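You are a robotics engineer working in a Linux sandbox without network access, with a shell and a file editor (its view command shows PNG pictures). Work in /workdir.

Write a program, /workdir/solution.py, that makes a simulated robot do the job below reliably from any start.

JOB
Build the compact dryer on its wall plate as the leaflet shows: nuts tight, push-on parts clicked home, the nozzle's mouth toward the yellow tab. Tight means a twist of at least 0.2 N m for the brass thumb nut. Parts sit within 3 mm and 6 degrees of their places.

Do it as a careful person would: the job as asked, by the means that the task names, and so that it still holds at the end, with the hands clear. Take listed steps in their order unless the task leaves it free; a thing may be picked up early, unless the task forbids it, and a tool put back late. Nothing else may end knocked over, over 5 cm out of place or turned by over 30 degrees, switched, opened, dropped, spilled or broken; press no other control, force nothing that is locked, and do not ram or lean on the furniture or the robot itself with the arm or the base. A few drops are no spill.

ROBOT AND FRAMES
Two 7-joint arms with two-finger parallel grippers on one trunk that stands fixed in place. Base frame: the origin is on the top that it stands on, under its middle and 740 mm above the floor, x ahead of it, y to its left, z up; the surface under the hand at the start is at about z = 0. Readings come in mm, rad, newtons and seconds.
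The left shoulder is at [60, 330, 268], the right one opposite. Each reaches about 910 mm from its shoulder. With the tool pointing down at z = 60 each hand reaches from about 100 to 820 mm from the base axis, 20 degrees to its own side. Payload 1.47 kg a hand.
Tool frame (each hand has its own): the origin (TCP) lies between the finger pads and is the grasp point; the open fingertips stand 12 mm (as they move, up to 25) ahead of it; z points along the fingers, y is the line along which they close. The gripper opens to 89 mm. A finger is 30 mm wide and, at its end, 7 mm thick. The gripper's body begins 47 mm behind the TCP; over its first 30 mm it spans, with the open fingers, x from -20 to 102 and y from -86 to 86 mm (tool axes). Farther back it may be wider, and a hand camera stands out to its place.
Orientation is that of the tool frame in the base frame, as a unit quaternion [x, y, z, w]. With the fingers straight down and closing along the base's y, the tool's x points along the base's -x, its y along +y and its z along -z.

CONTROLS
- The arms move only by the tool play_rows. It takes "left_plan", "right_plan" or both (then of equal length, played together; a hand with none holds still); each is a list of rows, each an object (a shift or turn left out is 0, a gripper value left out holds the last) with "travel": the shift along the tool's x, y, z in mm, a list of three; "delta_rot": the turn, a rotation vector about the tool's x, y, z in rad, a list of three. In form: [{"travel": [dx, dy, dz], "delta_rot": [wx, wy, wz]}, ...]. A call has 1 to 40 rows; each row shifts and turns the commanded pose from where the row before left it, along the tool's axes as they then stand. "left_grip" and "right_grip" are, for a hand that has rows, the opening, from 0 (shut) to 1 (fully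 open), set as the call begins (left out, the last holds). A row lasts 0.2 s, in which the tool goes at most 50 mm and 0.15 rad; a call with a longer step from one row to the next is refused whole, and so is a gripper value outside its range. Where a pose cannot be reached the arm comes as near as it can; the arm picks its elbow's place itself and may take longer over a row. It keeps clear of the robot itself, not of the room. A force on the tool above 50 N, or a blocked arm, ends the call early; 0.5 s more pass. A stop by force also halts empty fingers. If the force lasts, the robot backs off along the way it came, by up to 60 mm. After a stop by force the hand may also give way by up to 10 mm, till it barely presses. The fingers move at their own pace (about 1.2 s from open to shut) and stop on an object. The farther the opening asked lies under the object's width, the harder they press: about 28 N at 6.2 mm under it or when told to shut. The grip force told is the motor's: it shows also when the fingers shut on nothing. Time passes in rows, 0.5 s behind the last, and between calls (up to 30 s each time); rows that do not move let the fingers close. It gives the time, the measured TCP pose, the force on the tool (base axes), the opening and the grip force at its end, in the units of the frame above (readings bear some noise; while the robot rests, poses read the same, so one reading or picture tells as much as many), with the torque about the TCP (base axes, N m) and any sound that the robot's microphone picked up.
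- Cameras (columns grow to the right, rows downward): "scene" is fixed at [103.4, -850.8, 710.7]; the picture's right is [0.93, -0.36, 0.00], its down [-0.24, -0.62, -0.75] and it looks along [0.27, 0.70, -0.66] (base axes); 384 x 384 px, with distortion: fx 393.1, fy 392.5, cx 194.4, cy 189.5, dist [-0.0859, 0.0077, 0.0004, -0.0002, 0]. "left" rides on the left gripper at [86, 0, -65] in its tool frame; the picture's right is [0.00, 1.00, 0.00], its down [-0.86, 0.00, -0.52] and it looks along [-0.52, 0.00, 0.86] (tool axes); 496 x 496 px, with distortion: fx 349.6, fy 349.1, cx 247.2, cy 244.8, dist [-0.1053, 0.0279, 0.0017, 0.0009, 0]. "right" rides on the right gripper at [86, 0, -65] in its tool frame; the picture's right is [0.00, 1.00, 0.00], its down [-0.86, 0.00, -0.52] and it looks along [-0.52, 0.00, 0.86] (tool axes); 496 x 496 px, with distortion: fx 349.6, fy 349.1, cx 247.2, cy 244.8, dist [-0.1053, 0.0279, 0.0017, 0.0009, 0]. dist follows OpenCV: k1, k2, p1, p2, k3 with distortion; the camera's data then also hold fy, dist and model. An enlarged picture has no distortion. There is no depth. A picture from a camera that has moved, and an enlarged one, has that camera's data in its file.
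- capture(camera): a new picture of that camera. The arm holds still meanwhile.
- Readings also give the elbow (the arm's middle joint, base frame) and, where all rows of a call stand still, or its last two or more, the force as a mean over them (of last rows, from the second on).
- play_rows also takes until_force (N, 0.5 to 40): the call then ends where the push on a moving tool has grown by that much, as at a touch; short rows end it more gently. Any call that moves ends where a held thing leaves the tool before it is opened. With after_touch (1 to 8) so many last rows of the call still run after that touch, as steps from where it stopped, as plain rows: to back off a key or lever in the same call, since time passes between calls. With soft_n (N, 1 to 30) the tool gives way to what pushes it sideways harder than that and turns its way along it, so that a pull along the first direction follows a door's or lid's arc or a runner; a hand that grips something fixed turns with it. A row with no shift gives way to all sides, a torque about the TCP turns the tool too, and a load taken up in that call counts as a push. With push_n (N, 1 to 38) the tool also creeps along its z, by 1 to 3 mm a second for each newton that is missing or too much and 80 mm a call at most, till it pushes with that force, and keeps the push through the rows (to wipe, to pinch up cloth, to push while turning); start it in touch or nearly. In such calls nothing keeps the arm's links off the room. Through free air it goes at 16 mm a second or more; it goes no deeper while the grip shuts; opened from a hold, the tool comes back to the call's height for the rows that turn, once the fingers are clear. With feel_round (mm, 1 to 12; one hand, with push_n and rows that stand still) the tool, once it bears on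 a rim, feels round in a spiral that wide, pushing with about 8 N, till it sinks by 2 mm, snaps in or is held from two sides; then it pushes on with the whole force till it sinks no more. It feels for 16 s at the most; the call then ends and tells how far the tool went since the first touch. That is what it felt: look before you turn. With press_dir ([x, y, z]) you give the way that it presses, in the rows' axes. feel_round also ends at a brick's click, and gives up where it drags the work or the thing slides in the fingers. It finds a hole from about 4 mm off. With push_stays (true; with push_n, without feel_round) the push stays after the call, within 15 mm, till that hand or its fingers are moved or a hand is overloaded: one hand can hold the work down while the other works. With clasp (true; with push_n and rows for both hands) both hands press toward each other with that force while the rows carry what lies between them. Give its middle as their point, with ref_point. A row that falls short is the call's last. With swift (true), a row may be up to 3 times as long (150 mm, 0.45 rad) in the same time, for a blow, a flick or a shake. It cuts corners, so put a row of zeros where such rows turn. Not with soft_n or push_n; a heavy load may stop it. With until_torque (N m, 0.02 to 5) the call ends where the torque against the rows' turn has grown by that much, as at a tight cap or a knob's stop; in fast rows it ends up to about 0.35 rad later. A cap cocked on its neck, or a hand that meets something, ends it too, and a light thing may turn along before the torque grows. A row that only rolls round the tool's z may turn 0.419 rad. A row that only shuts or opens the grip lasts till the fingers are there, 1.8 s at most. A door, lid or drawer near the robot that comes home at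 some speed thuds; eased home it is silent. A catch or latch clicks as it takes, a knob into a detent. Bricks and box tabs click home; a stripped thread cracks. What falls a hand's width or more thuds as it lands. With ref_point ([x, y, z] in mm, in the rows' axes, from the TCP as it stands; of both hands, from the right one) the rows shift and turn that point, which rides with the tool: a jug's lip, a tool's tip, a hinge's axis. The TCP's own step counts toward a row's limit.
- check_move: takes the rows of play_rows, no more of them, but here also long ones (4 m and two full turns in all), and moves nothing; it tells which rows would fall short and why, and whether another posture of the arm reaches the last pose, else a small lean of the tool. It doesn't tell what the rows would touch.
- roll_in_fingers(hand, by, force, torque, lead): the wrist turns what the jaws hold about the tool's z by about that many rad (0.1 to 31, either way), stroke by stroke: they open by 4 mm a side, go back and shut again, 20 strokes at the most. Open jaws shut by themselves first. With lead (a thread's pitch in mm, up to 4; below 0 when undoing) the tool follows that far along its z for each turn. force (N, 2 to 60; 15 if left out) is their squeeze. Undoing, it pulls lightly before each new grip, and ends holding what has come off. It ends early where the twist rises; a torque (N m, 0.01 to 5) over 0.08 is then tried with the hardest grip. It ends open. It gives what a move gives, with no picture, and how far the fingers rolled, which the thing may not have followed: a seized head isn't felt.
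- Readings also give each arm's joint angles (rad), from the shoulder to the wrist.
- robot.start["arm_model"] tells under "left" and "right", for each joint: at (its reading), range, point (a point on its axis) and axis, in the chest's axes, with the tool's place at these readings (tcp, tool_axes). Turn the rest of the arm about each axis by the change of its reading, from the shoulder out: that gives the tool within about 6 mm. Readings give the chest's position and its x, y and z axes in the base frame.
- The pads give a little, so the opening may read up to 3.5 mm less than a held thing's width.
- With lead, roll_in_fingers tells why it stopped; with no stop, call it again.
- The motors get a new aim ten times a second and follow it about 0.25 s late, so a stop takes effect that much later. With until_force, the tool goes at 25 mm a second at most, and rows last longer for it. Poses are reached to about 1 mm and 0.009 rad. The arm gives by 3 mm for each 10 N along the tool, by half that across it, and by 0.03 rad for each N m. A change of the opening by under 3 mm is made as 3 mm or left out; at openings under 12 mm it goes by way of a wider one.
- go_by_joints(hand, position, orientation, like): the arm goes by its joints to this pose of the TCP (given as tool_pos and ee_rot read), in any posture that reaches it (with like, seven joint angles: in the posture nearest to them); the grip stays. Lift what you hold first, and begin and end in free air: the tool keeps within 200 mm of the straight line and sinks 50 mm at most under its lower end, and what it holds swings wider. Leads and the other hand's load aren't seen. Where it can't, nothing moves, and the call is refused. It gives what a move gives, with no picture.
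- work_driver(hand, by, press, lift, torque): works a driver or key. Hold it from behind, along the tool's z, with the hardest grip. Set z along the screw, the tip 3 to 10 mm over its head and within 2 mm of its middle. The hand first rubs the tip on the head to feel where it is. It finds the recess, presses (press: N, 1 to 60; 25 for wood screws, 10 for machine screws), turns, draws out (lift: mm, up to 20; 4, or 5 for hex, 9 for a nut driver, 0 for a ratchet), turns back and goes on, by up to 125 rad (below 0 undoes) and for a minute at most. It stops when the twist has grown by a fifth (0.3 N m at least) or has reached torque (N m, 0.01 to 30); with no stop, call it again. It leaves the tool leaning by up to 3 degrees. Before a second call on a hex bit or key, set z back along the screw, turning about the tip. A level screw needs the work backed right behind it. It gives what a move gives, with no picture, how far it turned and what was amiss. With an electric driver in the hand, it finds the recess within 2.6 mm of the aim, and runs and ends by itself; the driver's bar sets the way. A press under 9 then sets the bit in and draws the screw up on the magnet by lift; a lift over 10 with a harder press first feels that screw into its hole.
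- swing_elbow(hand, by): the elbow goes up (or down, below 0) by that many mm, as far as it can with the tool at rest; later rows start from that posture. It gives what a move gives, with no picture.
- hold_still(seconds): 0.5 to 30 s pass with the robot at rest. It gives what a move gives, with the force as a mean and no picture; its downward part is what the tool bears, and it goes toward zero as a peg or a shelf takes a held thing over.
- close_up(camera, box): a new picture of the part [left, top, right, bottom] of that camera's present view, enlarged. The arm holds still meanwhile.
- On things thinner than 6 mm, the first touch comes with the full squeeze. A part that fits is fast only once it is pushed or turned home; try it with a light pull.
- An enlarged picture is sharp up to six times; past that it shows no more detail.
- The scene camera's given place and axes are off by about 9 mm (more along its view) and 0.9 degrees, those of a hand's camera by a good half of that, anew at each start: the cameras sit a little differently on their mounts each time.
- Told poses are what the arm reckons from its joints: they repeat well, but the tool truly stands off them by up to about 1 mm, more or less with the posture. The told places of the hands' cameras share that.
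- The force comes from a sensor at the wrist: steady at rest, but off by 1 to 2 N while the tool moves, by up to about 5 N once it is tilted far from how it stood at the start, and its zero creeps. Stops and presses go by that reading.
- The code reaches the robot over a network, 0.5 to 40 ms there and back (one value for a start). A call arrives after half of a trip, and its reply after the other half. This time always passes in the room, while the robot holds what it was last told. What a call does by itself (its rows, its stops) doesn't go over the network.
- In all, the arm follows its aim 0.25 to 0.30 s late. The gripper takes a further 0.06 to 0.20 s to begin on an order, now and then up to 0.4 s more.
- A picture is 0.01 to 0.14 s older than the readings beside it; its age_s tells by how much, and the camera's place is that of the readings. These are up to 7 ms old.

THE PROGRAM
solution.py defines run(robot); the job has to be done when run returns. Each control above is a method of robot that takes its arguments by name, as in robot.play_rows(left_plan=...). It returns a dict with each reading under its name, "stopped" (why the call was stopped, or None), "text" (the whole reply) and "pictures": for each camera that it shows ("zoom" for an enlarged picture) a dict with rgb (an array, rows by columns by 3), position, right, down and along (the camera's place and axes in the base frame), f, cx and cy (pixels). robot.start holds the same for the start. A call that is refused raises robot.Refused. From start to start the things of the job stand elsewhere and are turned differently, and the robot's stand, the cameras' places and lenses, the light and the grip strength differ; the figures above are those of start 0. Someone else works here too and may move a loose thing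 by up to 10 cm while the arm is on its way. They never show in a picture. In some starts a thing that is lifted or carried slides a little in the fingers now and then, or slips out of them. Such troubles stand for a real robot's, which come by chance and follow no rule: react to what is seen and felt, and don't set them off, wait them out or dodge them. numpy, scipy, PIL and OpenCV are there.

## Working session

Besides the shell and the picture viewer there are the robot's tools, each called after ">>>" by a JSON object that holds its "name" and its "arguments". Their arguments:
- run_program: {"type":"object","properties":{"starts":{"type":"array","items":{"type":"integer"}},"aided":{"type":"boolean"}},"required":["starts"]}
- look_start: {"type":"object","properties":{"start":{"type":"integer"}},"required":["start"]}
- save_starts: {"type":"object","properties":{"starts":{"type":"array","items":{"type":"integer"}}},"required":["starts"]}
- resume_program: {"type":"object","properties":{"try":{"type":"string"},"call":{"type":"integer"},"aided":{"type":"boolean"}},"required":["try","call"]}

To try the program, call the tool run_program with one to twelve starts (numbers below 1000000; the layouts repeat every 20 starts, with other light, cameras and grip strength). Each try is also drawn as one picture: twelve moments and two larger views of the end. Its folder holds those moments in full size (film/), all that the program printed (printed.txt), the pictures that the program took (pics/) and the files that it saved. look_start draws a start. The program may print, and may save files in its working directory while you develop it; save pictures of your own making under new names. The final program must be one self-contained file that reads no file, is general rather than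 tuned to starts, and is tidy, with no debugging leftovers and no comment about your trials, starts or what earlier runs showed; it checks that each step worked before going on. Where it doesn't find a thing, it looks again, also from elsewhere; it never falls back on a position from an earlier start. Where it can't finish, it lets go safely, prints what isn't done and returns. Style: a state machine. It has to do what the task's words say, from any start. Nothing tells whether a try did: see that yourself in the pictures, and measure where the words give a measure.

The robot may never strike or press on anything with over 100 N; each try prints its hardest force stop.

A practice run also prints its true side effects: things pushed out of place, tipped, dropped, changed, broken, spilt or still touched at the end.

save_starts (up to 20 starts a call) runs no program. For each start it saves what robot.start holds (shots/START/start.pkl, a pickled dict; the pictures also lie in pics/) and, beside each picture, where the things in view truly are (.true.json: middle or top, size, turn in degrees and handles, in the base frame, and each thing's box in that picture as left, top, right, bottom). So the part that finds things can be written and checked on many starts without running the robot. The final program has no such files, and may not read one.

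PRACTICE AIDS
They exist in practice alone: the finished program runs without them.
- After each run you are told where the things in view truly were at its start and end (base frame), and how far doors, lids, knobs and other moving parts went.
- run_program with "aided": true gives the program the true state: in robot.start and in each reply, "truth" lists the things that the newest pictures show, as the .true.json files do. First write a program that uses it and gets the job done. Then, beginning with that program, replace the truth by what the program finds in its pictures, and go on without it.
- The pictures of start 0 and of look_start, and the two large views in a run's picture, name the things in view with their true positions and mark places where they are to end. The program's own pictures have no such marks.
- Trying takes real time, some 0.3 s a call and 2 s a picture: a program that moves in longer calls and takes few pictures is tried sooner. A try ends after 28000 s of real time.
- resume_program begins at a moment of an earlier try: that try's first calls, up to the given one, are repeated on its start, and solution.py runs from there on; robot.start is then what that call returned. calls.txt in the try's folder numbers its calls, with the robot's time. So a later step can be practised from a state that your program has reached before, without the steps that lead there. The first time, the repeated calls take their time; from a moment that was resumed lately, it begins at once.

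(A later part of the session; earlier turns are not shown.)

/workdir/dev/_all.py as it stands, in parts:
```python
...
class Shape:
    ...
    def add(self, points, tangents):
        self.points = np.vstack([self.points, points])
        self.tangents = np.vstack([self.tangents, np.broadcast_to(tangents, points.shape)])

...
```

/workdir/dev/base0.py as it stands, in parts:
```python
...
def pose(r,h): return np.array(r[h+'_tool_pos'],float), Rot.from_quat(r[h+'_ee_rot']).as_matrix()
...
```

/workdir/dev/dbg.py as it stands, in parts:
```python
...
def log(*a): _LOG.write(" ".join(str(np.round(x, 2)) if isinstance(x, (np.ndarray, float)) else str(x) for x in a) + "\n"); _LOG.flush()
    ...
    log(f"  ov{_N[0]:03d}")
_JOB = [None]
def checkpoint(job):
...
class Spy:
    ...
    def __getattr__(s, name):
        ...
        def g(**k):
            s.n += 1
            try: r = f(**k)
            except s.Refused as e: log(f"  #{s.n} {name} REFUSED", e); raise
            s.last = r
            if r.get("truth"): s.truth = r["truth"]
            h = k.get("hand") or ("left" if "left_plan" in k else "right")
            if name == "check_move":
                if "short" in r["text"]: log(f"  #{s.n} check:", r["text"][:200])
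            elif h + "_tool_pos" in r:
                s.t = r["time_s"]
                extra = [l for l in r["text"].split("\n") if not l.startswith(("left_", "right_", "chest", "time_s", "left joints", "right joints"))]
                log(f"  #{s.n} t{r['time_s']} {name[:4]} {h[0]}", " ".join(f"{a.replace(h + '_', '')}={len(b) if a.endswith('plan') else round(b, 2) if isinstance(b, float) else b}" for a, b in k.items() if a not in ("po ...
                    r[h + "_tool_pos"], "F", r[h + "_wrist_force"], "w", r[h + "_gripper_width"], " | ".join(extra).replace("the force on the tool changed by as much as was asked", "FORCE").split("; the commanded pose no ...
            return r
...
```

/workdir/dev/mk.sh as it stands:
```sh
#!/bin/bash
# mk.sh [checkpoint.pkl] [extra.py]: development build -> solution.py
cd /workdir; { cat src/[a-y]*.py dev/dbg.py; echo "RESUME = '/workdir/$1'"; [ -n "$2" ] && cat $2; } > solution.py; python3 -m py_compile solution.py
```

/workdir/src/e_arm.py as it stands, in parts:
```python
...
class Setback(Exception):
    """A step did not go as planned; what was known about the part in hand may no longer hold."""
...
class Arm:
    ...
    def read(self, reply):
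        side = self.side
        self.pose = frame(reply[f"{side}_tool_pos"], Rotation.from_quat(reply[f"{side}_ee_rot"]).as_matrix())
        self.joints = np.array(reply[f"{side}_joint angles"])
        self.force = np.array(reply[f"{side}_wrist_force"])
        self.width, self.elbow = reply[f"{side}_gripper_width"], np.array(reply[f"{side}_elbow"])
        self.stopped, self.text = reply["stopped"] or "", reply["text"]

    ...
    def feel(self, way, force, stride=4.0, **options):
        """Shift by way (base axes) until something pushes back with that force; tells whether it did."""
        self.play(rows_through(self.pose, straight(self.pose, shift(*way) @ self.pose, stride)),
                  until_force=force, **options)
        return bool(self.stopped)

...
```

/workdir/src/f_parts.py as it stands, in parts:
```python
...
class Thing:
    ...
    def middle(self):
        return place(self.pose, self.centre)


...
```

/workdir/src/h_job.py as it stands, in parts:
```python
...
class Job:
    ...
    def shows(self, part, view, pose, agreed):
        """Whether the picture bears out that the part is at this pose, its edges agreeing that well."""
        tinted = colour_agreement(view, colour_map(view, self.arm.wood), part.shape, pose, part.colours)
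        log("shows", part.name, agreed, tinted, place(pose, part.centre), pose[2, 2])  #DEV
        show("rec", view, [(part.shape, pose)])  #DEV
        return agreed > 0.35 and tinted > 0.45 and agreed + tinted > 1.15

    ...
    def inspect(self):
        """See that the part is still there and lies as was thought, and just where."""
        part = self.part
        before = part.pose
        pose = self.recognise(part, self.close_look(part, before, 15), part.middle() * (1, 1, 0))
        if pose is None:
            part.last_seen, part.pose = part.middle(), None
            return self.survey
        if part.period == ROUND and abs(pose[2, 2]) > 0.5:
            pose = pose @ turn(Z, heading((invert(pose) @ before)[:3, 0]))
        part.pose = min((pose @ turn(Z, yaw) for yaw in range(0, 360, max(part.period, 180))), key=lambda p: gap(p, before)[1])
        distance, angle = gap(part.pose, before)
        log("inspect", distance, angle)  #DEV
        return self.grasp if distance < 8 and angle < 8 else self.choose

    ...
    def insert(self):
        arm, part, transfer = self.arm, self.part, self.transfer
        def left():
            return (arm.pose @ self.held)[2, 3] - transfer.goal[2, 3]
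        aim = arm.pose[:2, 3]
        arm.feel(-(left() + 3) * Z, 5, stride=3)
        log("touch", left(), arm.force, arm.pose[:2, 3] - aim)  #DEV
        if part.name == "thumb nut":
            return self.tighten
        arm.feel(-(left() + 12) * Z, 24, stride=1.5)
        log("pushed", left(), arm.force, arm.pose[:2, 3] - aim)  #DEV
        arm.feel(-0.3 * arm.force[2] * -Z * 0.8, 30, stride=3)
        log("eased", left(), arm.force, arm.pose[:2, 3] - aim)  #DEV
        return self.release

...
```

```bash
cd /workdir; head -150 runs/013_start0/log.txt | cut -c1-200
```

```text
STATE choose None
  #107 t136.0 play l plan=23 [336.1, 658.9, 432.3] F [-0.3, 0.6, 0.1] w 52.1 
  #109 t144.7 play r plan=40 [252.5, 135.1, 90.7] F [0.0, 0.1, 0.1] w 88.7 
transfer fuse carrier right False 32.0 58.0 pick [ 67.33 506.01  27.41 -53.16  -0.    -0.  ] put [ 67.78 538.15  27.4   -0.88   0.    -0.  ] [245.28 166.28   7.  ]
STATE inspect fuse carrier
shows fuse carrier 0.94 0.97 [245.39 135.38   7.05] 0.0
  ov001
inspect 1.14 0.4
STATE grasp fuse carrier
  #111 t146.4 play r plan=1 grip=0.65 [254.7, 137.1, 67.4] F [-0.4, -0.2, 0.2] w 58.0 
  #112 t149.0 play r plan=10 until_force=8 [253.7, 139.0, 27.4] F [-0.4, -0.4, -0.6] w 58.0 
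shows fuse carrier 0.96 0.96 [246.03 134.89   7.12] 0.0
  ov002
grasp off [ 0.68  2.06 -0.05]
  #114 t150.7 play r plan=2 grip=0.22 [253.6, 138.8, 27.1] F [-0.1, -0.4, 0.1] w 31.9 
STATE carry fuse carrier
  #116 t153.0 play r plan=8 [263.8, 166.8, 42.4] F [-0.3, -0.5, -0.2] w 31.9 
STATE set_down fuse carrier
hold firm 0.89 [-0.9  -0.63 -0.09] [-0.03 -0.28 -0.39]
hold loose 0.86 [-0.31 -0.51 -0.56] [-0.12 -0.06 -0.46]
  ov003
  #118 t153.8 play r plan=1 [264.2, 168.4, 33.5] F [-0.1, -0.3, 0.1] w 31.9 
  #119 t155.6 play r plan=7 until_force=2.5 [264.1, 168.1, 27.1] F [-0.3, -0.1, 0.6] w 31.9 stopped in row 6 (right hand): FORCE
  #120 t157.0 play r plan=2 grip=0.54 [264.1, 168.0, 27.0] F [-0.3, -0.3, 0.2] w 48.1 
  #121 t158.2 play r plan=3 [263.4, 168.0, 92.0] F [-0.3, -0.6, 0.0] w 48.1 
STATE choose fuse carrier
  #123 t167.2 play r plan=40 [371.3, -633.8, 411.9] F [-0.2, -0.2, -0.1] w 48.1 
  #124 t168.1 play r plan=2 [337.5, -658.2, 428.4] F [0.0, -0.2, 0.0] w 48.1 
  #125 t171.2 go_b r  [336.4, -659.8, 429.6] F [-0.4, -0.3, -0.1] w 48.1 
  #127 t177.8 play l plan=30 [306.2, 140.7, 83.8] F [-0.7, 1.1, 2.5] w 52.1 
transfer fuse carrier left False 26.0 52.0 pick [-39.54 275.53  31.98  16.44  -0.17   0.59] put [-22.64 297.25  29.56  99.55   0.95   0.16] [340. 240.   0.]
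STATE inspect fuse carrier
shows fuse carrier 0.91 0.79 [260.59 159.4    7.1 ] 0.0
  ov004
inspect 0.83 0.25
STATE grasp fuse carrier
  #129 t179.0 play l plan=1 grip=0.58 [293.8, 145.4, 64.4] F [-0.8, 0.8, 2.2] w 52.1 
  #130 t181.6 play l plan=10 until_force=8 [274.5, 154.2, 32.7] F [-0.4, 1.1, 2.0] w 52.1 
shows fuse carrier 0.96 0.64 [261.28 158.72   7.68] 0.0
  ov005
grasp off [-0.25  0.95  0.26]
  #132 t183.3 play l plan=2 grip=0.16 [274.4, 153.9, 32.7] F [-0.1, 1.0, 2.4] w 26.0 
STATE carry fuse carrier
  #134 t189.8 play l plan=29 [334.3, 216.0, 44.4] F [0.1, 0.4, 0.1] w 26.0 
STATE set_down fuse carrier
hold firm 0.89 [-0.86  0.45 -0.16] [ 0.04 -0.02  0.47]
hold loose 0.93 [-0.17  0.25 -0.86] [0.54 0.16 0.76]
  ov006
  #136 t190.6 play l plan=1 [333.3, 216.1, 37.3] F [0.3, 0.4, -0.1] w 26.0 
  #137 t192.4 play l plan=7 until_force=2.5 [333.7, 216.3, 31.1] F [-0.1, -0.1, 0.9] w 26.0 stopped in row 6 (left hand): FORCE
  #138 t193.8 play l plan=2 grip=0.47 [333.7, 216.3, 31.0] F [0.1, 0.1, 0.4] w 42.0 
  #139 t194.9 play l plan=3 [321.4, 163.7, 68.5] F [-0.2, 0.3, 0.0] w 42.0 
STATE choose fuse carrier
  #141 t202.7 play l plan=34 [340.6, 240.2, 105.0] F [0.3, 0.8, -0.1] w 42.0 
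transfer fuse carrier left True 26 52 pick [-17.84 294.14  39.88 -85.25  -0.     0.  ] put [-47.44 377.01  43.81 -42.4    0.    -0.  ] [314.98  52.39   3.93]
STATE inspect fuse carrier
shows fuse carrier 0.88 0.81 [340.1  241.9   16.06] 1.0
  ov007
inspect 1.9 0.07
STATE grasp fuse carrier
  #143 t204.4 play l plan=1 grip=0.58 [339.0, 241.9, 79.2] F [-0.1, 0.4, 0.0] w 52.1 
  #144 t207.0 play l plan=10 until_force=8 [340.3, 241.4, 40.6] F [-0.2, 0.4, 0.4] w 52.1 
shows fuse carrier 0.84 0.86 [339.57 241.6   16.49] 1.0
  ov008
grasp off [0.02 0.7  0.24]
  #146 t208.9 play l plan=2 grip=0.16 [340.2, 241.4, 40.6] F [-0.1, 0.3, 0.6] w 26.0 
STATE carry fuse carrier
  #148 t211.9 play l plan=11 [314.8, 52.0, 65.9] F [0.2, 0.2, 0.5] w 26.0 
STATE align fuse carrier
hold firm 0.76 [ 0.91 -0.04 -0.19] [-0.02  0.48  0.36]
hold loose 0.73 [ 1.47  0.01 -0.87] [0.08 0.13 0.31]
  ov009
base 0.64 [ 0.25 -0.8   0.55] -0.08 loose 0.67 [ 0.3  -0.95  0.87] [-0.09  0.07 -0.17]
  ov010
  ov011
  #151 t213.1 play l plan=1 [315.4, 53.1, 60.4] F [-0.3, 0.6, -0.1] w 26.0 
STATE insert fuse carrier
  #152 t214.4 play l plan=7 until_force=5 [314.9, 52.1, 54.6] F [-0.5, 0.2, 1.2] w 26.0 stopped in row 4 (left hand): FORCE
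touch 10.2 [-0.5  0.2  1.2] [-0.5 -1. ]
  #153 t217.9 play l plan=15 until_force=24 [314.9, 52.0, 44.5] F [-1.7, -1.8, 0.4] w 26.0 heard: snap | stopped in row 15 (left hand): FORCE SOUND snap
pushed 0.1 [-1.7 -1.8  0.4] [-0.5 -1.1]
  #154 t218.7 play l plan=1 until_force=30 [314.9, 52.0, 44.5] F [-1.9, -1.9, 0.7] w 26.0 
eased 0.1 [-1.9 -1.9  0.7] [-0.5 -1.1]
STATE release fuse carrier
  #155 t219.8 play l plan=2 grip=0.38 [315.6, 53.0, 44.7] F [-0.1, 0.0, 0.2] w 34.0 
  #156 t220.8 play l plan=2 [315.1, 52.3, 89.5] F [0.2, 0.5, 0.0] w 34.0 
STATE verify fuse carrier
  #157 t222.6 play l plan=2 grip=1.0 [315.4, 52.7, 89.4] F [0.1, 0.2, 0.1] w 88.7 
verify 0.95 [-0.26 -0.31  1.09] [ 0.61 -0.26 -0.07]
  ov012
CHECKPOINT 158
STATE choose fuse carrier
  #160 t229.8 play l plan=31 [336.5, 658.3, 430.6] F [0.3, 0.7, 0.1] w 88.7 
  #162 t236.3 play r plan=29 [248.3, -250.4, 84.7] F [0.4, -0.9, 1.3] w 48.1 
transfer terminal block right False 32.0 58.0 pick [ 12.57 207.48  31.6   99.76  -0.6   -0.1 ] put [  2.09 212.36  29.28  97.44   0.95   0.12] [ 268.32 -298.9     0.  ]
STATE inspect terminal block
shows terminal block 0.93 0.35 [ 268.89 -298.05    8.1 ] 0.0
  ov013
STATE survey terminal block
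  #165 t241.9 play r plan=22 [228.3, -304.7, 420.9] F [-1.1, -0.1, 0.5] w 48.1 
shows terminal block 0.91 0.99 [ 268.97 -299.53    8.01] 0.0
  ov014
missing []
CHECKPOINT 167
STATE choose terminal block
  #169 t247.7 play r plan=22 [248.8, -249.6, 84.2] F [0.4, -1.2, 1.0] w 48.1 
transfer terminal block right False 32.0 58.0 pick [ 12.36 207.99  31.61  99.95  -0.6   -0.11] put [  1.91 212.9   29.28  97.4    0.95   0.12] [ 268.97 -299.53    0.  ]
STATE inspect terminal block
shows terminal block 0.92 0.31 [ 268.95 -298.38    8.12] 0.0
  ov015
STATE survey terminal block
  #172 t253.2 play r plan=22 [227.6, -306.8, 420.5] F [-0.9, -0.1, 0.4] w 48.1 
shows terminal block 0.93 1.0 [ 269.2  -299.7     8.01] 0.0
  ov016
missing []
CHECKPOINT 174
STATE choose terminal block
  #176 t259.0 play r plan=22 [250.3, -251.5, 84.8] F [0.8, -0.8, 1.2] w 48.1 
transfer terminal block right False 32.0 58.0 pick [ 12.3  208.16  31.6  100.05  -0.6   -0.11] put [  1.86 213.1   29.28  97.38   0.95   0.12] [ 269.2 -299.7    0. ]
STATE inspect terminal block
shows terminal block 0.9 0.35 [ 268.64 -298.69    8.11] 0.0
  ov017
STATE survey terminal block
  #179 t264.6 play r plan=22 [229.0, -307.3, 421.0] F [-0.9, 0.2, 0.6] w 48.1 
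shows terminal block 0.91 1.0 [ 269.13 -299.69    8.01] 0.0
  ov018
missing []
CHECKPOINT 181
STATE choose terminal block
  #183 t270.7 play r plan=22 [250.4, -252.2, 83.7] F [0.8, -1.1, 0.9] w 48.1 
transfer terminal block right False 32.0 58.0 pick [ 12.3  208.11  31.6  100.    -0.6   -0.11] put [  1.86 213.04  29.28  97.38   0.95   0.12] [ 269.13 -299.69    0.  ]
STATE inspect terminal block
shows terminal block 0.94 0.44 [ 268.55 -298.2     8.08] 0.0
  ov019
STATE survey terminal block
  #186 t276.2 play r plan=22 [228.9, -306.5, 420.5] F [-1.1, 0.0, 0.7] w 48.1 
shows terminal block 0.91 0.99 [ 268.96 -299.37    8.02] 0.0
  ov020
missing []
CHECKPOINT 188
STATE choose terminal block
  #190 t282.0 play r plan=22 [248.5, -250.5, 84.2] F [0.6, -0.9, 1.0] w 48.1 
transfer terminal block right False 32.0 58.0 pick [ 12.4  208.02  31.61  99.85  -0.6   -0.1 ] put [  1.95 212.91  29.28  97.4    0.95   0.12] [ 268.96 -299.37    0.  ]
STATE inspect terminal block
shows terminal block 0.91 0.37 [ 268.81 -298.47    8.12] 0.0
  ov021
STATE survey terminal block
  #193 t287.5 play r plan=22 [229.7, -305.8, 421.0] F [-1.0, 0.0, 0.9] w 48.1 
shows terminal block 0.91 0.99 [ 268.88 -299.62    8.01] 0.0
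  ov022
```

```bash
cd /workdir; cat dev/mont.py; python3 dev/mont.py pics/a.png 4 400 runs/013_start0/ov/00[5-9]*.jpg runs/013_start0/ov/01[0-3]*.jpg runs/013_start0/ov/019*.jpg; du -sh runs/013_start0; df -h . | tail -1
```

```text
import sys, cv2, numpy as np, os
# mont.py out cols size files...
out,cols,size=sys.argv[1],int(sys.argv[2]),int(sys.argv[3]); ims=[]
for f in sys.argv[4:]:
    i=cv2.imread(f)
    if i is None: continue
    s=size/max(i.shape[:2]); i=cv2.resize(i,None,fx=s,fy=s,interpolation=cv2.INTER_AREA if s<1 else cv2.INTER_CUBIC)
    if os.environ.get('G'): i=(255*(i/255.)**float(os.environ['G'])).astype('uint8')
    c=np.zeros((size,size,3),'uint8'); c[:i.shape[0],:i.shape[1]]=i[:size,:size]
    cv2.putText(c,os.path.basename(f)[:-4],(3,14),0,0.5,(0,0,0),3);cv2.putText(c,os.path.basename(f)[:-4],(3,14),0,0.5,(255,255,255),1); ims.append(c)
while len(ims)%cols: ims.append(ims[0]*0)
cv2.imwrite(out,np.vstack([np.hstack(ims[i:i+cols]) for i in range(0,len(ims),cols)]))
1.2G	runs/013_start0
/dev/vda        252G  3.1G   79G   4% /
```

View /workdir/pics/a.png

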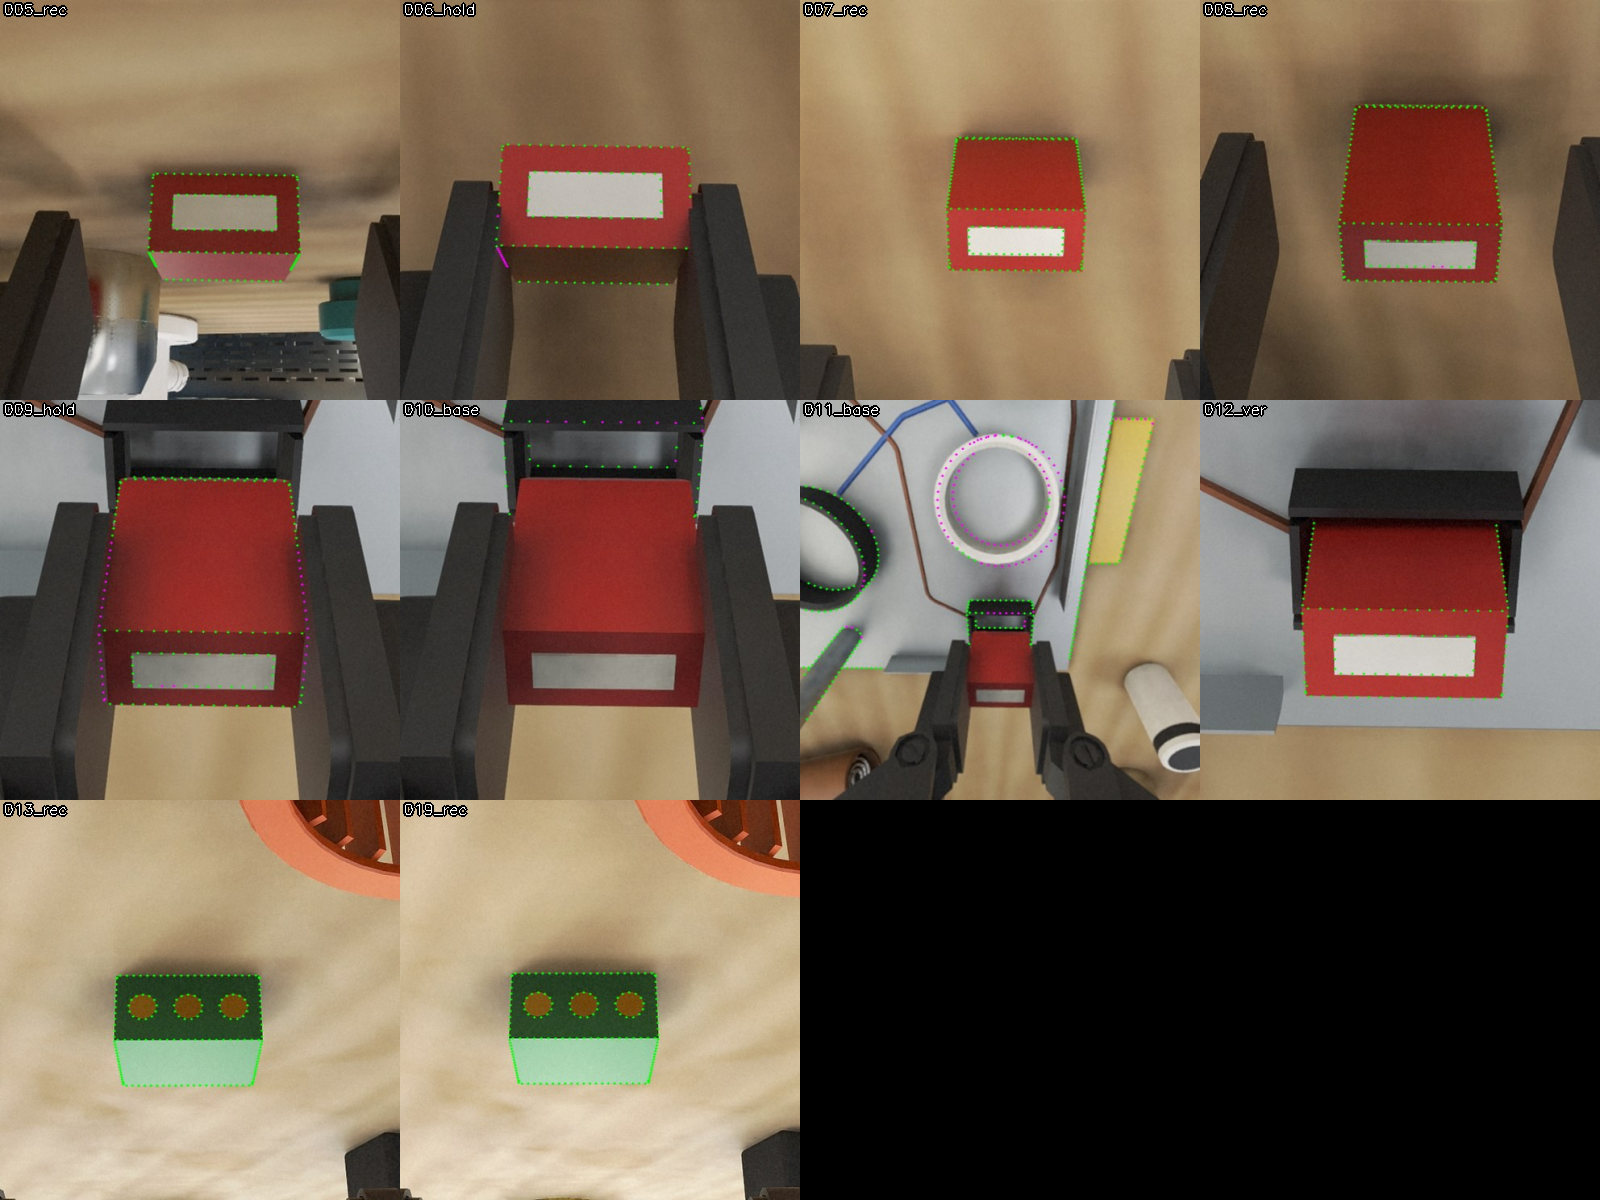

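```bash
cd /workdir; python3 - <<'E'
p='src/h_job.py'; s=open(p).read()
s=s.replace("return agreed > 0.35 and tinted > 0.45 and agreed + tinted > 1.15","return agreed > 0.72 or agreed > 0.35 and tinted > 0.45 and agreed + tinted > 1.15")
s=s.replace('''            part.last_seen, part.pose = part.middle(), None
            return self.survey
        if part.period''','''            raise Setback(f"the {part.name} is not where it was")
        if part.period''')
s=s.replace('''        arm.feel(-0.3 * arm.force[2] * -Z * 0.8, 30, stride=3)
        log("eased", left(), arm.force, arm.pose[:2, 3] - aim)  #DEV
''','')
open(p,'w').write(s)
p='dev/dbg.py'; s=open(p).read()
s=s.replace('''            s.n += 1
''','''            s.n += 1
            if s.n > 1400: raise RuntimeError("too many calls")
''')
s=s.replace(''' + "".join(" SOUND " + str(r[q]) for q in r if "sound" in q or "heard" in q))''',''')''')
s=s.replace('''            s.last = r
''','''            s.last = r
            if name != "check_move" and (name, tuple(r)) not in _KEYS: _KEYS.add((name, tuple(r))); log("KEYS", name, [q for q in r if not q.startswith(("left_", "right_", "chest"))], [r[q] for q in r if "heard" in q or "sound" in q])
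''').replace("_JOB = [None]","_JOB = [None]; _KEYS = set()")
open(p,'w').write(s)
E
rm -rf runs/013_start0/pics/[1-9]* runs/013_start0/ov/[1-9]* runs/013_start0/ov/0[3-9]*; dev/mk.sh runs/013_start0/ck_158.pkl
```

```text
(no output)
```

>>> {"name": "resume_program", "arguments": {"try": "013_start0", "call": 158}}

```text
start 0: the program ran to its end; ended at 1000 s after 367 calls; force stops 0; side effects: none; picture: runs/014_start0/film.png
truly, at the start (base frame, mm): white capacitor middle [221.0, 101.0, 26.0], turned 28.0 degrees; fan motor middle [200.0, -96.0, 27.0], turned -135.0 degrees; black fan housing middle [416.0, -354.0, 30.0], turned -86.0 degrees; blue timer middle [449.0, -188.0, 14.0], turned -110.0 degrees; green terminal block middle [269.0, -299.0, 8.0], turned -158.0 degrees; red fuse carrier middle [319.0, 163.0, 7.0], turned 101.0 degrees; orange fan middle [261.0, -195.0, 11.0], turned 77.0 degrees; brass thumb nut middle [160.0, -446.0, 10.0], turned -14.0 degrees; brass thumb nut middle [175.0, -337.0, 10.0], turned -63.0 degrees; yellow air filter middle [346.0, -515.0, 9.0], turned 54.0 degrees; brown heater middle [451.0, 200.0, 20.0], turned 18.0 degrees; white dryer cover middle [487.0, 377.0, 56.0], turned -75.0 degrees; air nozzle middle [214.0, 234.0, 21.0], turned 109.0 degrees; dryer wall plate middle [357.0, -10.0, 41.0], turned -90.0 degrees; dryer leaflet middle [633.0, -41.0, 133.0], turned -88.0 degrees
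truly, at the end (base frame, mm): white capacitor middle [353.0, -76.0, 30.0], turned -16.0 degrees; fan motor middle [401.0, 12.0, 31.0], turned -113.0 degrees; black fan housing middle [371.0, 32.0, 56.0], turned -112.0 degrees; blue timer middle [413.0, -78.0, 25.0], turned -90.0 degrees; green terminal block middle [305.0, -70.0, 18.0], turned -90.0 degrees; red fuse carrier middle [315.0, 52.0, 20.0], turned -90.0 degrees; orange fan middle [424.0, -17.0, 35.0], turned 64.0 degrees; brass thumb nut middle [401.0, -42.0, 80.0], turned -90.0 degrees; brass thumb nut middle [401.0, 66.0, 85.0], turned -97.0 degrees; yellow air filter middle [346.0, -515.0, 9.0], turned 54.0 degrees; brown heater middle [317.0, -10.0, 43.0], turned -30.0 degrees; white dryer cover middle [487.0, 377.0, 56.0], turned -75.0 degrees; air nozzle middle [214.0, 234.0, 21.0], turned 109.0 degrees; teal button cap middle [150.0, 157.0, 10.0], turned 5.0 degrees; white valve head middle [415.0, 640.0, 26.0], turned -90.0 degrees; white valve head middle [415.0, 690.0, 26.0], turned -90.0 degrees
Not fitted: heater, air filter, cover, nozzle, button cap
```

```bash
cd /workdir; cat > dev/lg.sh <<'E'
#!/bin/bash
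# lg.sh run [from] [to]: condensed log
f=$(ls -d /workdir/runs/$1*/ | head -1)log.txt
sed -n "${2:-1},${3:-\$}p" $f | grep -v "^  ov\|^STATE" | awk '!(/^  #/ && !/heard|stopped|roll|REFUSED|check|push_n/)' | cut -c1-${W:-190}
E
chmod +x dev/lg.sh; dev/lg.sh 014 | head -190
```

```text
KEYS play_rows ['stopped', 'text', 'time_s', "left joints allow a turn about the tool's z of", 'pictures'] []
KEYS play_rows ['stopped', 'text', 'time_s', "right joints allow a turn about the tool's z of", 'pictures'] []
transfer terminal block right False 32.0 58.0 pick [ 12.57 207.48  31.6   99.76  -0.6   -0.1 ] put [  2.09 212.36  29.28  97.44   0.95   0.12] [ 268.32 -298.9     0.  ]
KEYS close_up ['stopped', 'text', '2.60 times; it has an f, cx and cy of its own', 'pictures'] []
shows terminal block 0.92 0.46 [ 268.75 -298.31    8.1 ] 0.0
inspect 0.73 0.01
KEYS close_up ['stopped', 'text', '2.04 times; it has an f, cx and cy of its own', 'pictures'] []
shows terminal block 0.9 0.2 [ 268.39 -298.21    8.51] 0.0
grasp off [-0.94 -0.57 -0.91]
KEYS play_rows ['stopped', 'text', 'time_s', "right joints allow a turn about the tool's z of", 'pictures'] []
KEYS close_up ['stopped', 'text', '2.54 times; it has an f, cx and cy of its own', 'pictures'] []
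hold firm 0.91 [-0.62 -0.44 -0.07] [-0.04 -0.02 -0.28]
hold loose 0.92 [-0.47 -0.22 -0.22] [-0.45 -0.01 -0.63]
KEYS play_rows ['stopped', 'text', 'time_s', "right joints allow a turn about the tool's z of", 'stopped in row 6 (right hand)', 'pictures'] []
  #173 t251.1 play r plan=7 until_force=2.5 [272.1, -320.4, 30.5] F [-2.2, 1.0, -0.2] w 31.9 stopped in row 6 (right hand): FORCE
KEYS swing_elbow ['stopped', 'text', 'time_s', 'pictures'] []
KEYS go_by_joints ['stopped', 'text', 'time_s', 'pictures'] []
transfer terminal block left True 32 58 pick [-71.68 662.59  37.4   -8.8    0.     0.  ] put [-58.53 469.56  41.81  58.46  -0.     0.  ] [305.07 -70.39   4.41]
KEYS close_up ['stopped', 'text', '2.98 times; it has an f, cx and cy of its own', 'pictures'] []
shows terminal block 0.89 0.9 [ 267.25 -297.43   14.07] 1.0
inspect 1.81 0.22
KEYS close_up ['stopped', 'text', '2.34 times; it has an f, cx and cy of its own', 'pictures'] []
shows terminal block 0.87 0.92 [ 267.58 -297.36   14.42] 1.0
grasp off [ 0.67 -0.33 -0.42]
KEYS play_rows ['stopped', 'text', 'time_s', "left joints allow a turn about the tool's z of", 'pictures'] []
KEYS close_up ['stopped', 'text', '2.76 times; it has an f, cx and cy of its own', 'pictures'] []
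hold firm 0.77 [-0.16  0.54  0.1 ] [ 0.05 -0.01  0.03]
hold loose 0.64 [ 3.46  0.24 -1.89] [0.21 3.75 0.01]
KEYS capture ['stopped', 'text', 'taken', 'pictures'] []
base 0.64 [0.24 0.28 0.12] -0.2 loose 0.66 [0.31 0.33 0.12] [ 0.39 -0.27 -0.16]
KEYS play_rows ['stopped', 'text', 'time_s', "left joints allow a turn about the tool's z of", 'stopped in row 6 (left hand)', 'pictures'] []
  #193 t289.6 play l plan=6 until_force=5 [304.4, -69.7, 42.9] F [-0.2, 0.1, 0.7] w 31.9 stopped in row 6 (left hand): FORCE
touch 1.19 [-0.2  0.1  0.7] [-0.2 -0.1]
KEYS play_rows ['stopped', 'text', 'time_s', "left joints allow a turn about the tool's z of", 'heard', 'stopped in row 8 (left hand)', 'pictures'] ['snap']
  #194 t291.8 play l plan=9 until_force=24 [303.6, -69.3, 41.9] F [-0.9, 1.6, -0.2] w 31.9 heard: snap | stopped in row 8 (left hand): FORCE
pushed 0.19 [-0.9  1.6 -0.2] [-1.   0.3]
KEYS close_up ['stopped', 'text', '3.61 times; it has an f, cx and cy of its own', 'pictures'] []
verify 0.93 [ 0.15 -0.2   0.97] [ 0.1  -0.09 -0.36]
CHECKPOINT 198
transfer timer right False 36.0 62.0 pick [ 21.02 418.73  31.36  49.41  -0.46   0.4 ] put [ 21.69 399.95  29.1  -39.3   -0.61  -0.74] [ 448.14 -187.31    0.  ]
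KEYS close_up ['stopped', 'text', '2.17 times; it has an f, cx and cy of its own', 'pictures'] []
shows timer 0.94 0.49 [ 448.71 -186.63   14.2 ] 0.0
inspect 0.91 0.05
KEYS close_up ['stopped', 'text', '1.53 times; it has an f, cx and cy of its own', 'pictures'] []
shows timer 0.47 0.57 [ 446.27 -194.02   14.46] -0.0
SETBACK the timer is not between the fingers
KEYS close_up ['stopped', 'text', '5.88 times; it has an f, cx and cy of its own', 'pictures'] []
shows timer 0.96 0.98 [ 448.91 -188.68   14.02] 0.0
missing []
CHECKPOINT 212
transfer timer right False 36.0 62.0 pick [ 20.81 418.96  31.35  49.57  -0.47   0.4 ] put [ 21.48 400.2   29.1  -39.3   -0.61  -0.74] [ 448.91 -188.68    0.  ]
KEYS close_up ['stopped', 'text', '2.10 times; it has an f, cx and cy of its own', 'pictures'] []
shows timer 0.87 0.51 [ 447.45 -187.19   14.24] 0.0
inspect 1.95 0.44
KEYS close_up ['stopped', 'text', '1.52 times; it has an f, cx and cy of its own', 'pictures'] []
shows timer 0.98 0.65 [ 448.75 -186.68   14.73] 0.0
grasp off [ 1.13  0.48 -1.75]
KEYS close_up ['stopped', 'text', '1.56 times; it has an f, cx and cy of its own', 'pictures'] []
hold firm 0.95 [ 0.19 -0.37  0.32] [-0.06  1.87 -0.41]
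hold loose 0.96 [ 0.02 -0.14  0.53] [-0.33  1.95 -0.63]
  #224 t339.9 play r plan=7 until_force=2.5 [433.8, -184.4, 29.5] F [-0.7, -0.1, 2.2] w 35.9 stopped in row 6 (right hand): FORCE
transfer timer right True 36 62 pick [ 19.96 413.75  46.08 -37.78  -0.    -0.  ] put [ 35.43 433.59  50.58  54.37   0.    -0.  ] [413.28 -78.49   4.5 ]
KEYS close_up ['stopped', 'text', '2.21 times; it has an f, cx and cy of its own', 'pictures'] []
shows timer 0.76 0.55 [ 449.54 -189.43   21.11] 1.0
inspect 0.99 0.29
KEYS close_up ['stopped', 'text', '1.62 times; it has an f, cx and cy of its own', 'pictures'] []
shows timer 0.87 0.88 [ 449.04 -189.44   21.92] 1.0
grasp off [-0.63  0.83 -0.9 ]
hold firm 0.75 [ 0.68 -0.51  0.08] [-0.08  0.04  0.  ]
hold loose 0.81 [ 0.59 -0.24  0.16] [-0.89  0.06 -0.87]
base 0.7 [-1.02  1.24 -0.3 ] -0.08 loose 0.66 [-1.22  0.91 -0.85] [ 0.32  0.05 -0.06]
KEYS play_rows ['stopped', 'text', 'time_s', "right joints allow a turn about the tool's z of", 'stopped in row 4 (right hand)', 'pictures'] []
  #239 t358.0 play r plan=7 until_force=5 [413.0, -77.6, 60.3] F [0.1, 0.0, 0.0] w 35.9 stopped in row 4 (right hand): FORCE
touch 10.95 [0.1 0.  0. ] [-0.2  0.3]
KEYS play_rows ['stopped', 'text', 'time_s', "right joints allow a turn about the tool's z of", 'heard', 'stopped in row 15 (right hand)', 'pictures'] ['snap']
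  #240 t361.5 play r plan=16 until_force=24 [412.9, -77.5, 49.8] F [-0.8, -0.4, 1.3] w 35.9 heard: snap | stopped in row 15 (right hand): FORCE
pushed 0.46 [-0.8 -0.4  1.3] [-0.3  0.4]
KEYS close_up ['stopped', 'text', '3.00 times; it has an f, cx and cy of its own', 'pictures'] []
verify 0.92 [0.43 0.13 0.92] [-0.1   0.05 -0.07]
CHECKPOINT 244
transfer motor left True 46 72 pick [-71.76 448.32  42.63   4.3    0.    -0.  ] put [-43.   465.39  46.94  -2.08   0.     0.  ] [400.38  12.77   4.31]
KEYS close_up ['stopped', 'text', '1.89 times; it has an f, cx and cy of its own', 'pictures'] []
shows motor 0.81 0.67 [199.79 -95.78  26.51] 1.0
inspect 0.56 0.0
KEYS close_up ['stopped', 'text', '1.32 times; it has an f, cx and cy of its own', 'pictures'] []
shows motor 0.86 0.55 [200.11 -96.03  27.41] 1.0
grasp off [-0.39 -0.11 -1.14]
hold firm 0.9 [-0.09  0.37  0.03] [ 0.04 -0.09  0.05]
hold loose 0.85 [-0.47  0.36  0.4 ] [ 0.07  0.03 -0.33]
base 0.68 [ 0.51 -1.57 -0.  ] -0.34 loose 0.68 [ 0.54 -1.59  0.31] [-0.27 -0.12 -0.22]
KEYS play_rows ['stopped', 'text', 'time_s', "left joints allow a turn about the tool's z of", 'stopped in row 8 (left hand)', 'pictures'] []
  #259 t394.0 play l plan=8 until_force=5 [401.0, 12.0, 46.5] F [-0.4, 0.9, -2.7] w 46.0 stopped in row 8 (left hand): FORCE
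touch 0.47 [-0.4  0.9 -2.7] [ 0.2 -0.3]
KEYS play_rows ['stopped', 'text', 'time_s', "left joints allow a turn about the tool's z of", 'stopped in row 9 (left hand)', 'pictures'] []
  #260 t396.3 play l plan=9 until_force=24 [401.1, 11.8, 46.4] F [-0.4, 1.2, -1.9] w 46.0 stopped in row 9 (left hand): FORCE
pushed 0.37 [-0.4  1.2 -1.9] [ 0.3 -0.5]
KEYS close_up ['stopped', 'text', '1.83 times; it has an f, cx and cy of its own', 'pictures'] []
verify 0.84 [0.12 0.35 1.19] [-0.14 -0.06  0.04]
CHECKPOINT 264
transfer capacitor right True 27 53 pick [ 69.53 460.57  54.8    4.35  -0.    -0.  ] put [ 40.91 386.88  59.05 -11.24   0.    -0.  ] [352.38 -76.51   4.25]
KEYS close_up ['stopped', 'text', '2.43 times; it has an f, cx and cy of its own', 'pictures'] []
shows capacitor 0.8 0.93 [220.93 100.71  26.  ] 1.0
inspect 0.89 0.0
KEYS close_up ['stopped', 'text', '1.74 times; it has an f, cx and cy of its own', 'pictures'] []
shows capacitor 0.84 0.82 [220.79 101.46  26.49] 1.0
grasp off [-0.11 -0.07 -1.09]
KEYS close_up ['stopped', 'text', '1.80 times; it has an f, cx and cy of its own', 'pictures'] []
hold firm 0.91 [ 0.34 -0.35 -0.31] [-0.04 -0.2  -0.03]
hold loose 0.92 [ 0.49 -0.33 -0.54] [-0.05 -0.3  -0.04]
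base 0.69 [0.24 1.71 0.05] -0.05 loose 0.36 [0.28 0.1  0.05] [-0.07  0.16  0.26]
  #279 t427.6 play r plan=9 until_force=5 [352.7, -75.8, 73.0] F [-0.3, -0.1, 0.0] w 26.8 stopped in row 4 (right hand): FORCE
touch 15.1 [-0.3 -0.1  0. ] [-0.3 -0.3]
KEYS play_rows ['stopped', 'text', 'time_s', "right joints allow a turn about the tool's z of", 'stopped in row 18 (right hand)', 'pictures'] []
  #280 t431.8 play r plan=19 until_force=24 [353.1, -75.6, 58.5] F [-0.6, -0.4, 1.7] w 26.8 stopped in row 18 (right hand): FORCE
pushed 0.6 [-0.6 -0.4  1.7] [ 0.1 -0.1]
verify 0.95 [0.59 0.02 0.97] [-0.31  0.3   0.  ]
CHECKPOINT 284
transfer fan left True 56 82 pick [-69.07 562.8   25.29   0.31  -0.     0.  ] put [-43.09 466.86  67.1  -32.24   0.     0.  ] [400.91  11.17  41.81]
KEYS close_up ['stopped', 'text', '1.88 times; it has an f, cx and cy of its own', 'pictures'] []
shows fan 0.71 0.95 [ 260.41 -195.33   10.8 ] -1.0
inspect 21.61 180.0
  #291 check: left hand would fall short: row 12, 13 (row 12: the arm would meet the other arm; short by 6.0 mm and 0.122 rad; no clear posture reaches the last pose from here; it does with 
transfer fan left False 56.0 82.0 pick [-68.66 566.92  29.04  44.9   -0.43   0.43] put [-69.18 544.12  34.48   1.91   0.03  -0.96] [ 256.23 -185.37   28.  ]
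KEYS close_up ['stopped', 'text', '1.98 times; it has an f, cx and cy of its own', 'pictures'] []
shows fan 0.56 0.91 [ 258.41 -195.54   10.8 ] 1.0
inspect 21.7 180.0
transfer fan left True 56 82 pick [-69.32 561.84  25.29   0.56  -0.     0.  ] put [-43.09 466.86  67.1  -32.24   0.     0.  ] [400.91  11.17  41.81]
KEYS close_up ['stopped', 'text', '1.87 times; it has an f, cx and cy of its own', 'pictures'] []
shows fan 0.61 0.95 [ 260.96 -195.84   10.8 ] 1.0
inspect 2.56 0.0
shows fan 0.81 0.92 [ 260.75 -195.74   11.75] 1.0
grasp off [ 0.03  0.34 -1.14]
KEYS close_up ['stopped', 'text', '1.48 times; it has an f, cx and cy of its own', 'pictures'] []
hold firm 0.82 [-0.09  0.1  -0.  ] [ 0.06 -0.16  0.02]
hold loose 0.82 [-0.09  0.09 -0.  ] [ 0.11 -0.17  0.08]
base 0.5 [ 1.85 -3.62 -0.06] 29.66 loose 0.72 [-0.21  0.65  0.52] [-2.85 -0.44  3.21]
hold firm 0.82 [ 0.15  0.19 -0.42] [0.03 0.06 0.02]
hold loose 0.82 [ 0.24  0.19 -0.5 ] [0.05 0.11 0.34]
base 0.4 [-1.5  -1.24 -0.01] 29.67 loose 0.44 [-0.53  0.75 -0.89] [ 0.31 -0.95 -2.96]
KEYS close_up ['stopped', 'text', '1.47 times; it has an f, cx and cy of its own', 'pictures'] []
hold firm 0.81 [ 0.11 -0.23  0.34] [-0.    0.02 -0.03]
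hold loose 0.81 [ 0.03 -0.23  0.4 ] [-0.02 -0.03 -0.02]
base 0.48 [1.66 0.63 0.  ] 29.66 loose 0.51 [ 0.43 -0.12  0.6 ] [-1.01  2.    1.14]
KEYS play_rows ['stopped', 'text', 'time_s', "left joints allow a turn about the tool's z of", 'stopped in row 4 (left hand)', 'pictures'] []
  #313 t476.6 play l plan=8 until_force=5 [404.1, 7.1, 82.2] F [0.0, 0.3, 0.5] w 56.0 stopped in row 4 (left hand): FORCE
touch 16.2 [0.  0.3 0.5] [ 0.4 -0.5]
KEYS play_rows ['stopped', 'text', 'time_s', "left joints allow a turn about the tool's z of", 'stopped in row 12 (left hand)', 'pictures'] []
  #314 t479.6 play l plan=19 until_force=24 [404.6, 4.3, 78.9] F [0.1, 0.8, 0.0] w 56.0 stopped in row 12 (left hand): FORCE
pushed 12.9 [0.1 0.8 0. ] [ 0.9 -3.3]
KEYS close_up ['stopped', 'text', '2.22 times; it has an f, cx and cy of its own', 'pictures'] []
verify 0.27 [-0.1  -0.14  2.34] [ 1.24 -0.16 -0.  ]
CHECKPOINT 318
transfer fan housing right True 40 66 pick [ -3.74 368.04  71.77   7.52   0.     0.  ] put [ 45.18 483.43  96.25 -45.23   0.    -0.  ] [400.7   13.13  24.49]
KEYS close_up ['stopped', 'text', '1.06 times; it has an f, cx and cy of its own', 'pictures'] []
shows fan housing 0.6 0.9 [ 416.54 -354.16   30.06] 1.0
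inspect 1.49 1.19
KEYS close_up ['stopped', 'text', '0.91 times; it has an f, cx and cy of its own', 'pictures'] []
shows fan housing 0.64 0.93 [ 416.19 -354.25   30.77] 1.0
grasp off [-0.8   0.35 -1.12]
hold firm 0.69 [-0.08  0.03 -0.4 ] [-0.    0.2   0.32]
hold loose 0.69 [-0.11  0.01 -0.75] [ 0.01 -0.26  0.35]
base 0.72 [ 0.13 -0.4  -0.2 ] -0.01 loose 0.72 [ 0.11 -0.37 -0.29] [-0.16  0.15  0.07]
KEYS play_rows ['stopped', 'text', 'time_s', "right joints allow a turn about the tool's z of", 'stopped in row 3 (right hand)', 'pictures'] []
  #333 t510.0 play r plan=16 until_force=5 [401.7, 12.6, 134.7] F [-0.6, 0.8, 0.7] w 40.9 stopped in row 3 (right hand): FORCE
touch 40.09 [-0.6  0.8  0.7] [-0.6 -0.3]
KEYS play_rows ['stopped', 'text', 'time_s', "right joints allow a turn about the tool's z of", 'stopped in row 14 (right hand)', 'pictures'] []
  #334 t513.5 play r plan=35 until_force=24 [402.3, 19.8, 130.9] F [-0.6, 0.3, 1.9] w 41.2 stopped in row 14 (right hand): FORCE
pushed 36.28 [-0.6  0.3  1.9] [0.  6.9]
KEYS close_up ['stopped', 'text', '1.35 times; it has an f, cx and cy of its own', 'pictures'] []
verify 0.23 [-0.18  0.14  2.04] [-0.23  0.76  0.53]
CHECKPOINT 338
transfer thumb nut right False 24.8 50.8 pick [-49.08 158.22  31.6    8.42  -0.05   0.35] put [-17.68 236.02  31.6   -0.26   0.     0.35] [ 280. -400.    0.]
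KEYS close_up ['stopped', 'text', '2.75 times; it has an f, cx and cy of its own', 'pictures'] []
shows thumb nut 0.87 0.95 [ 160.13 -445.65    9.9 ] 1.0
inspect 0.61 0.0
KEYS close_up ['stopped', 'text', '2.27 times; it has an f, cx and cy of its own', 'pictures'] []
shows thumb nut 0.9 0.74 [ 160.67 -445.69   10.32] 1.0
grasp off [ 0.53 -1.23 -0.66]
KEYS close_up ['stopped', 'text', '2.81 times; it has an f, cx and cy of its own', 'pictures'] []
hold firm 0.94 [-0.32 -0.08 -0.25] [ 0.01 -0.12 -0.59]
hold loose 0.94 [ 0.06 -0.09 -0.59] [ 0.02 -0.03 -0.57]
  #350 t537.7 play r plan=7 until_force=2.5 [285.0, -400.9, 31.9] F [0.1, 0.3, 0.2] w 24.9 stopped in row 6 (right hand): FORCE
transfer thumb nut right True 24.8 50.8 pick [-17.67 230.9   32.98  -0.27  -0.     0.  ] put [ 40.25 446.69 103.27   4.73   0.     0.  ] [400.88 -41.28  70.29]
KEYS close_up ['stopped', 'text', '2.91 times; it has an f, cx and cy of its own', 'pictures'] []
shows thumb nut 0.88 0.89 [ 280.   -399.85    9.9 ] 1.0
inspect 0.15 0.0
KEYS close_up ['stopped', 'text', '2.32 times; it has an f, cx and cy of its own', 'pictures'] []
shows thumb nut 0.85 0.93 [ 279.78 -399.44   10.07] 1.0
grasp off [-0.08 -0.61 -0.85]
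KEYS close_up ['stopped', 'text', '2.39 times; it has an f, cx and cy of its own', 'pictures'] []
```

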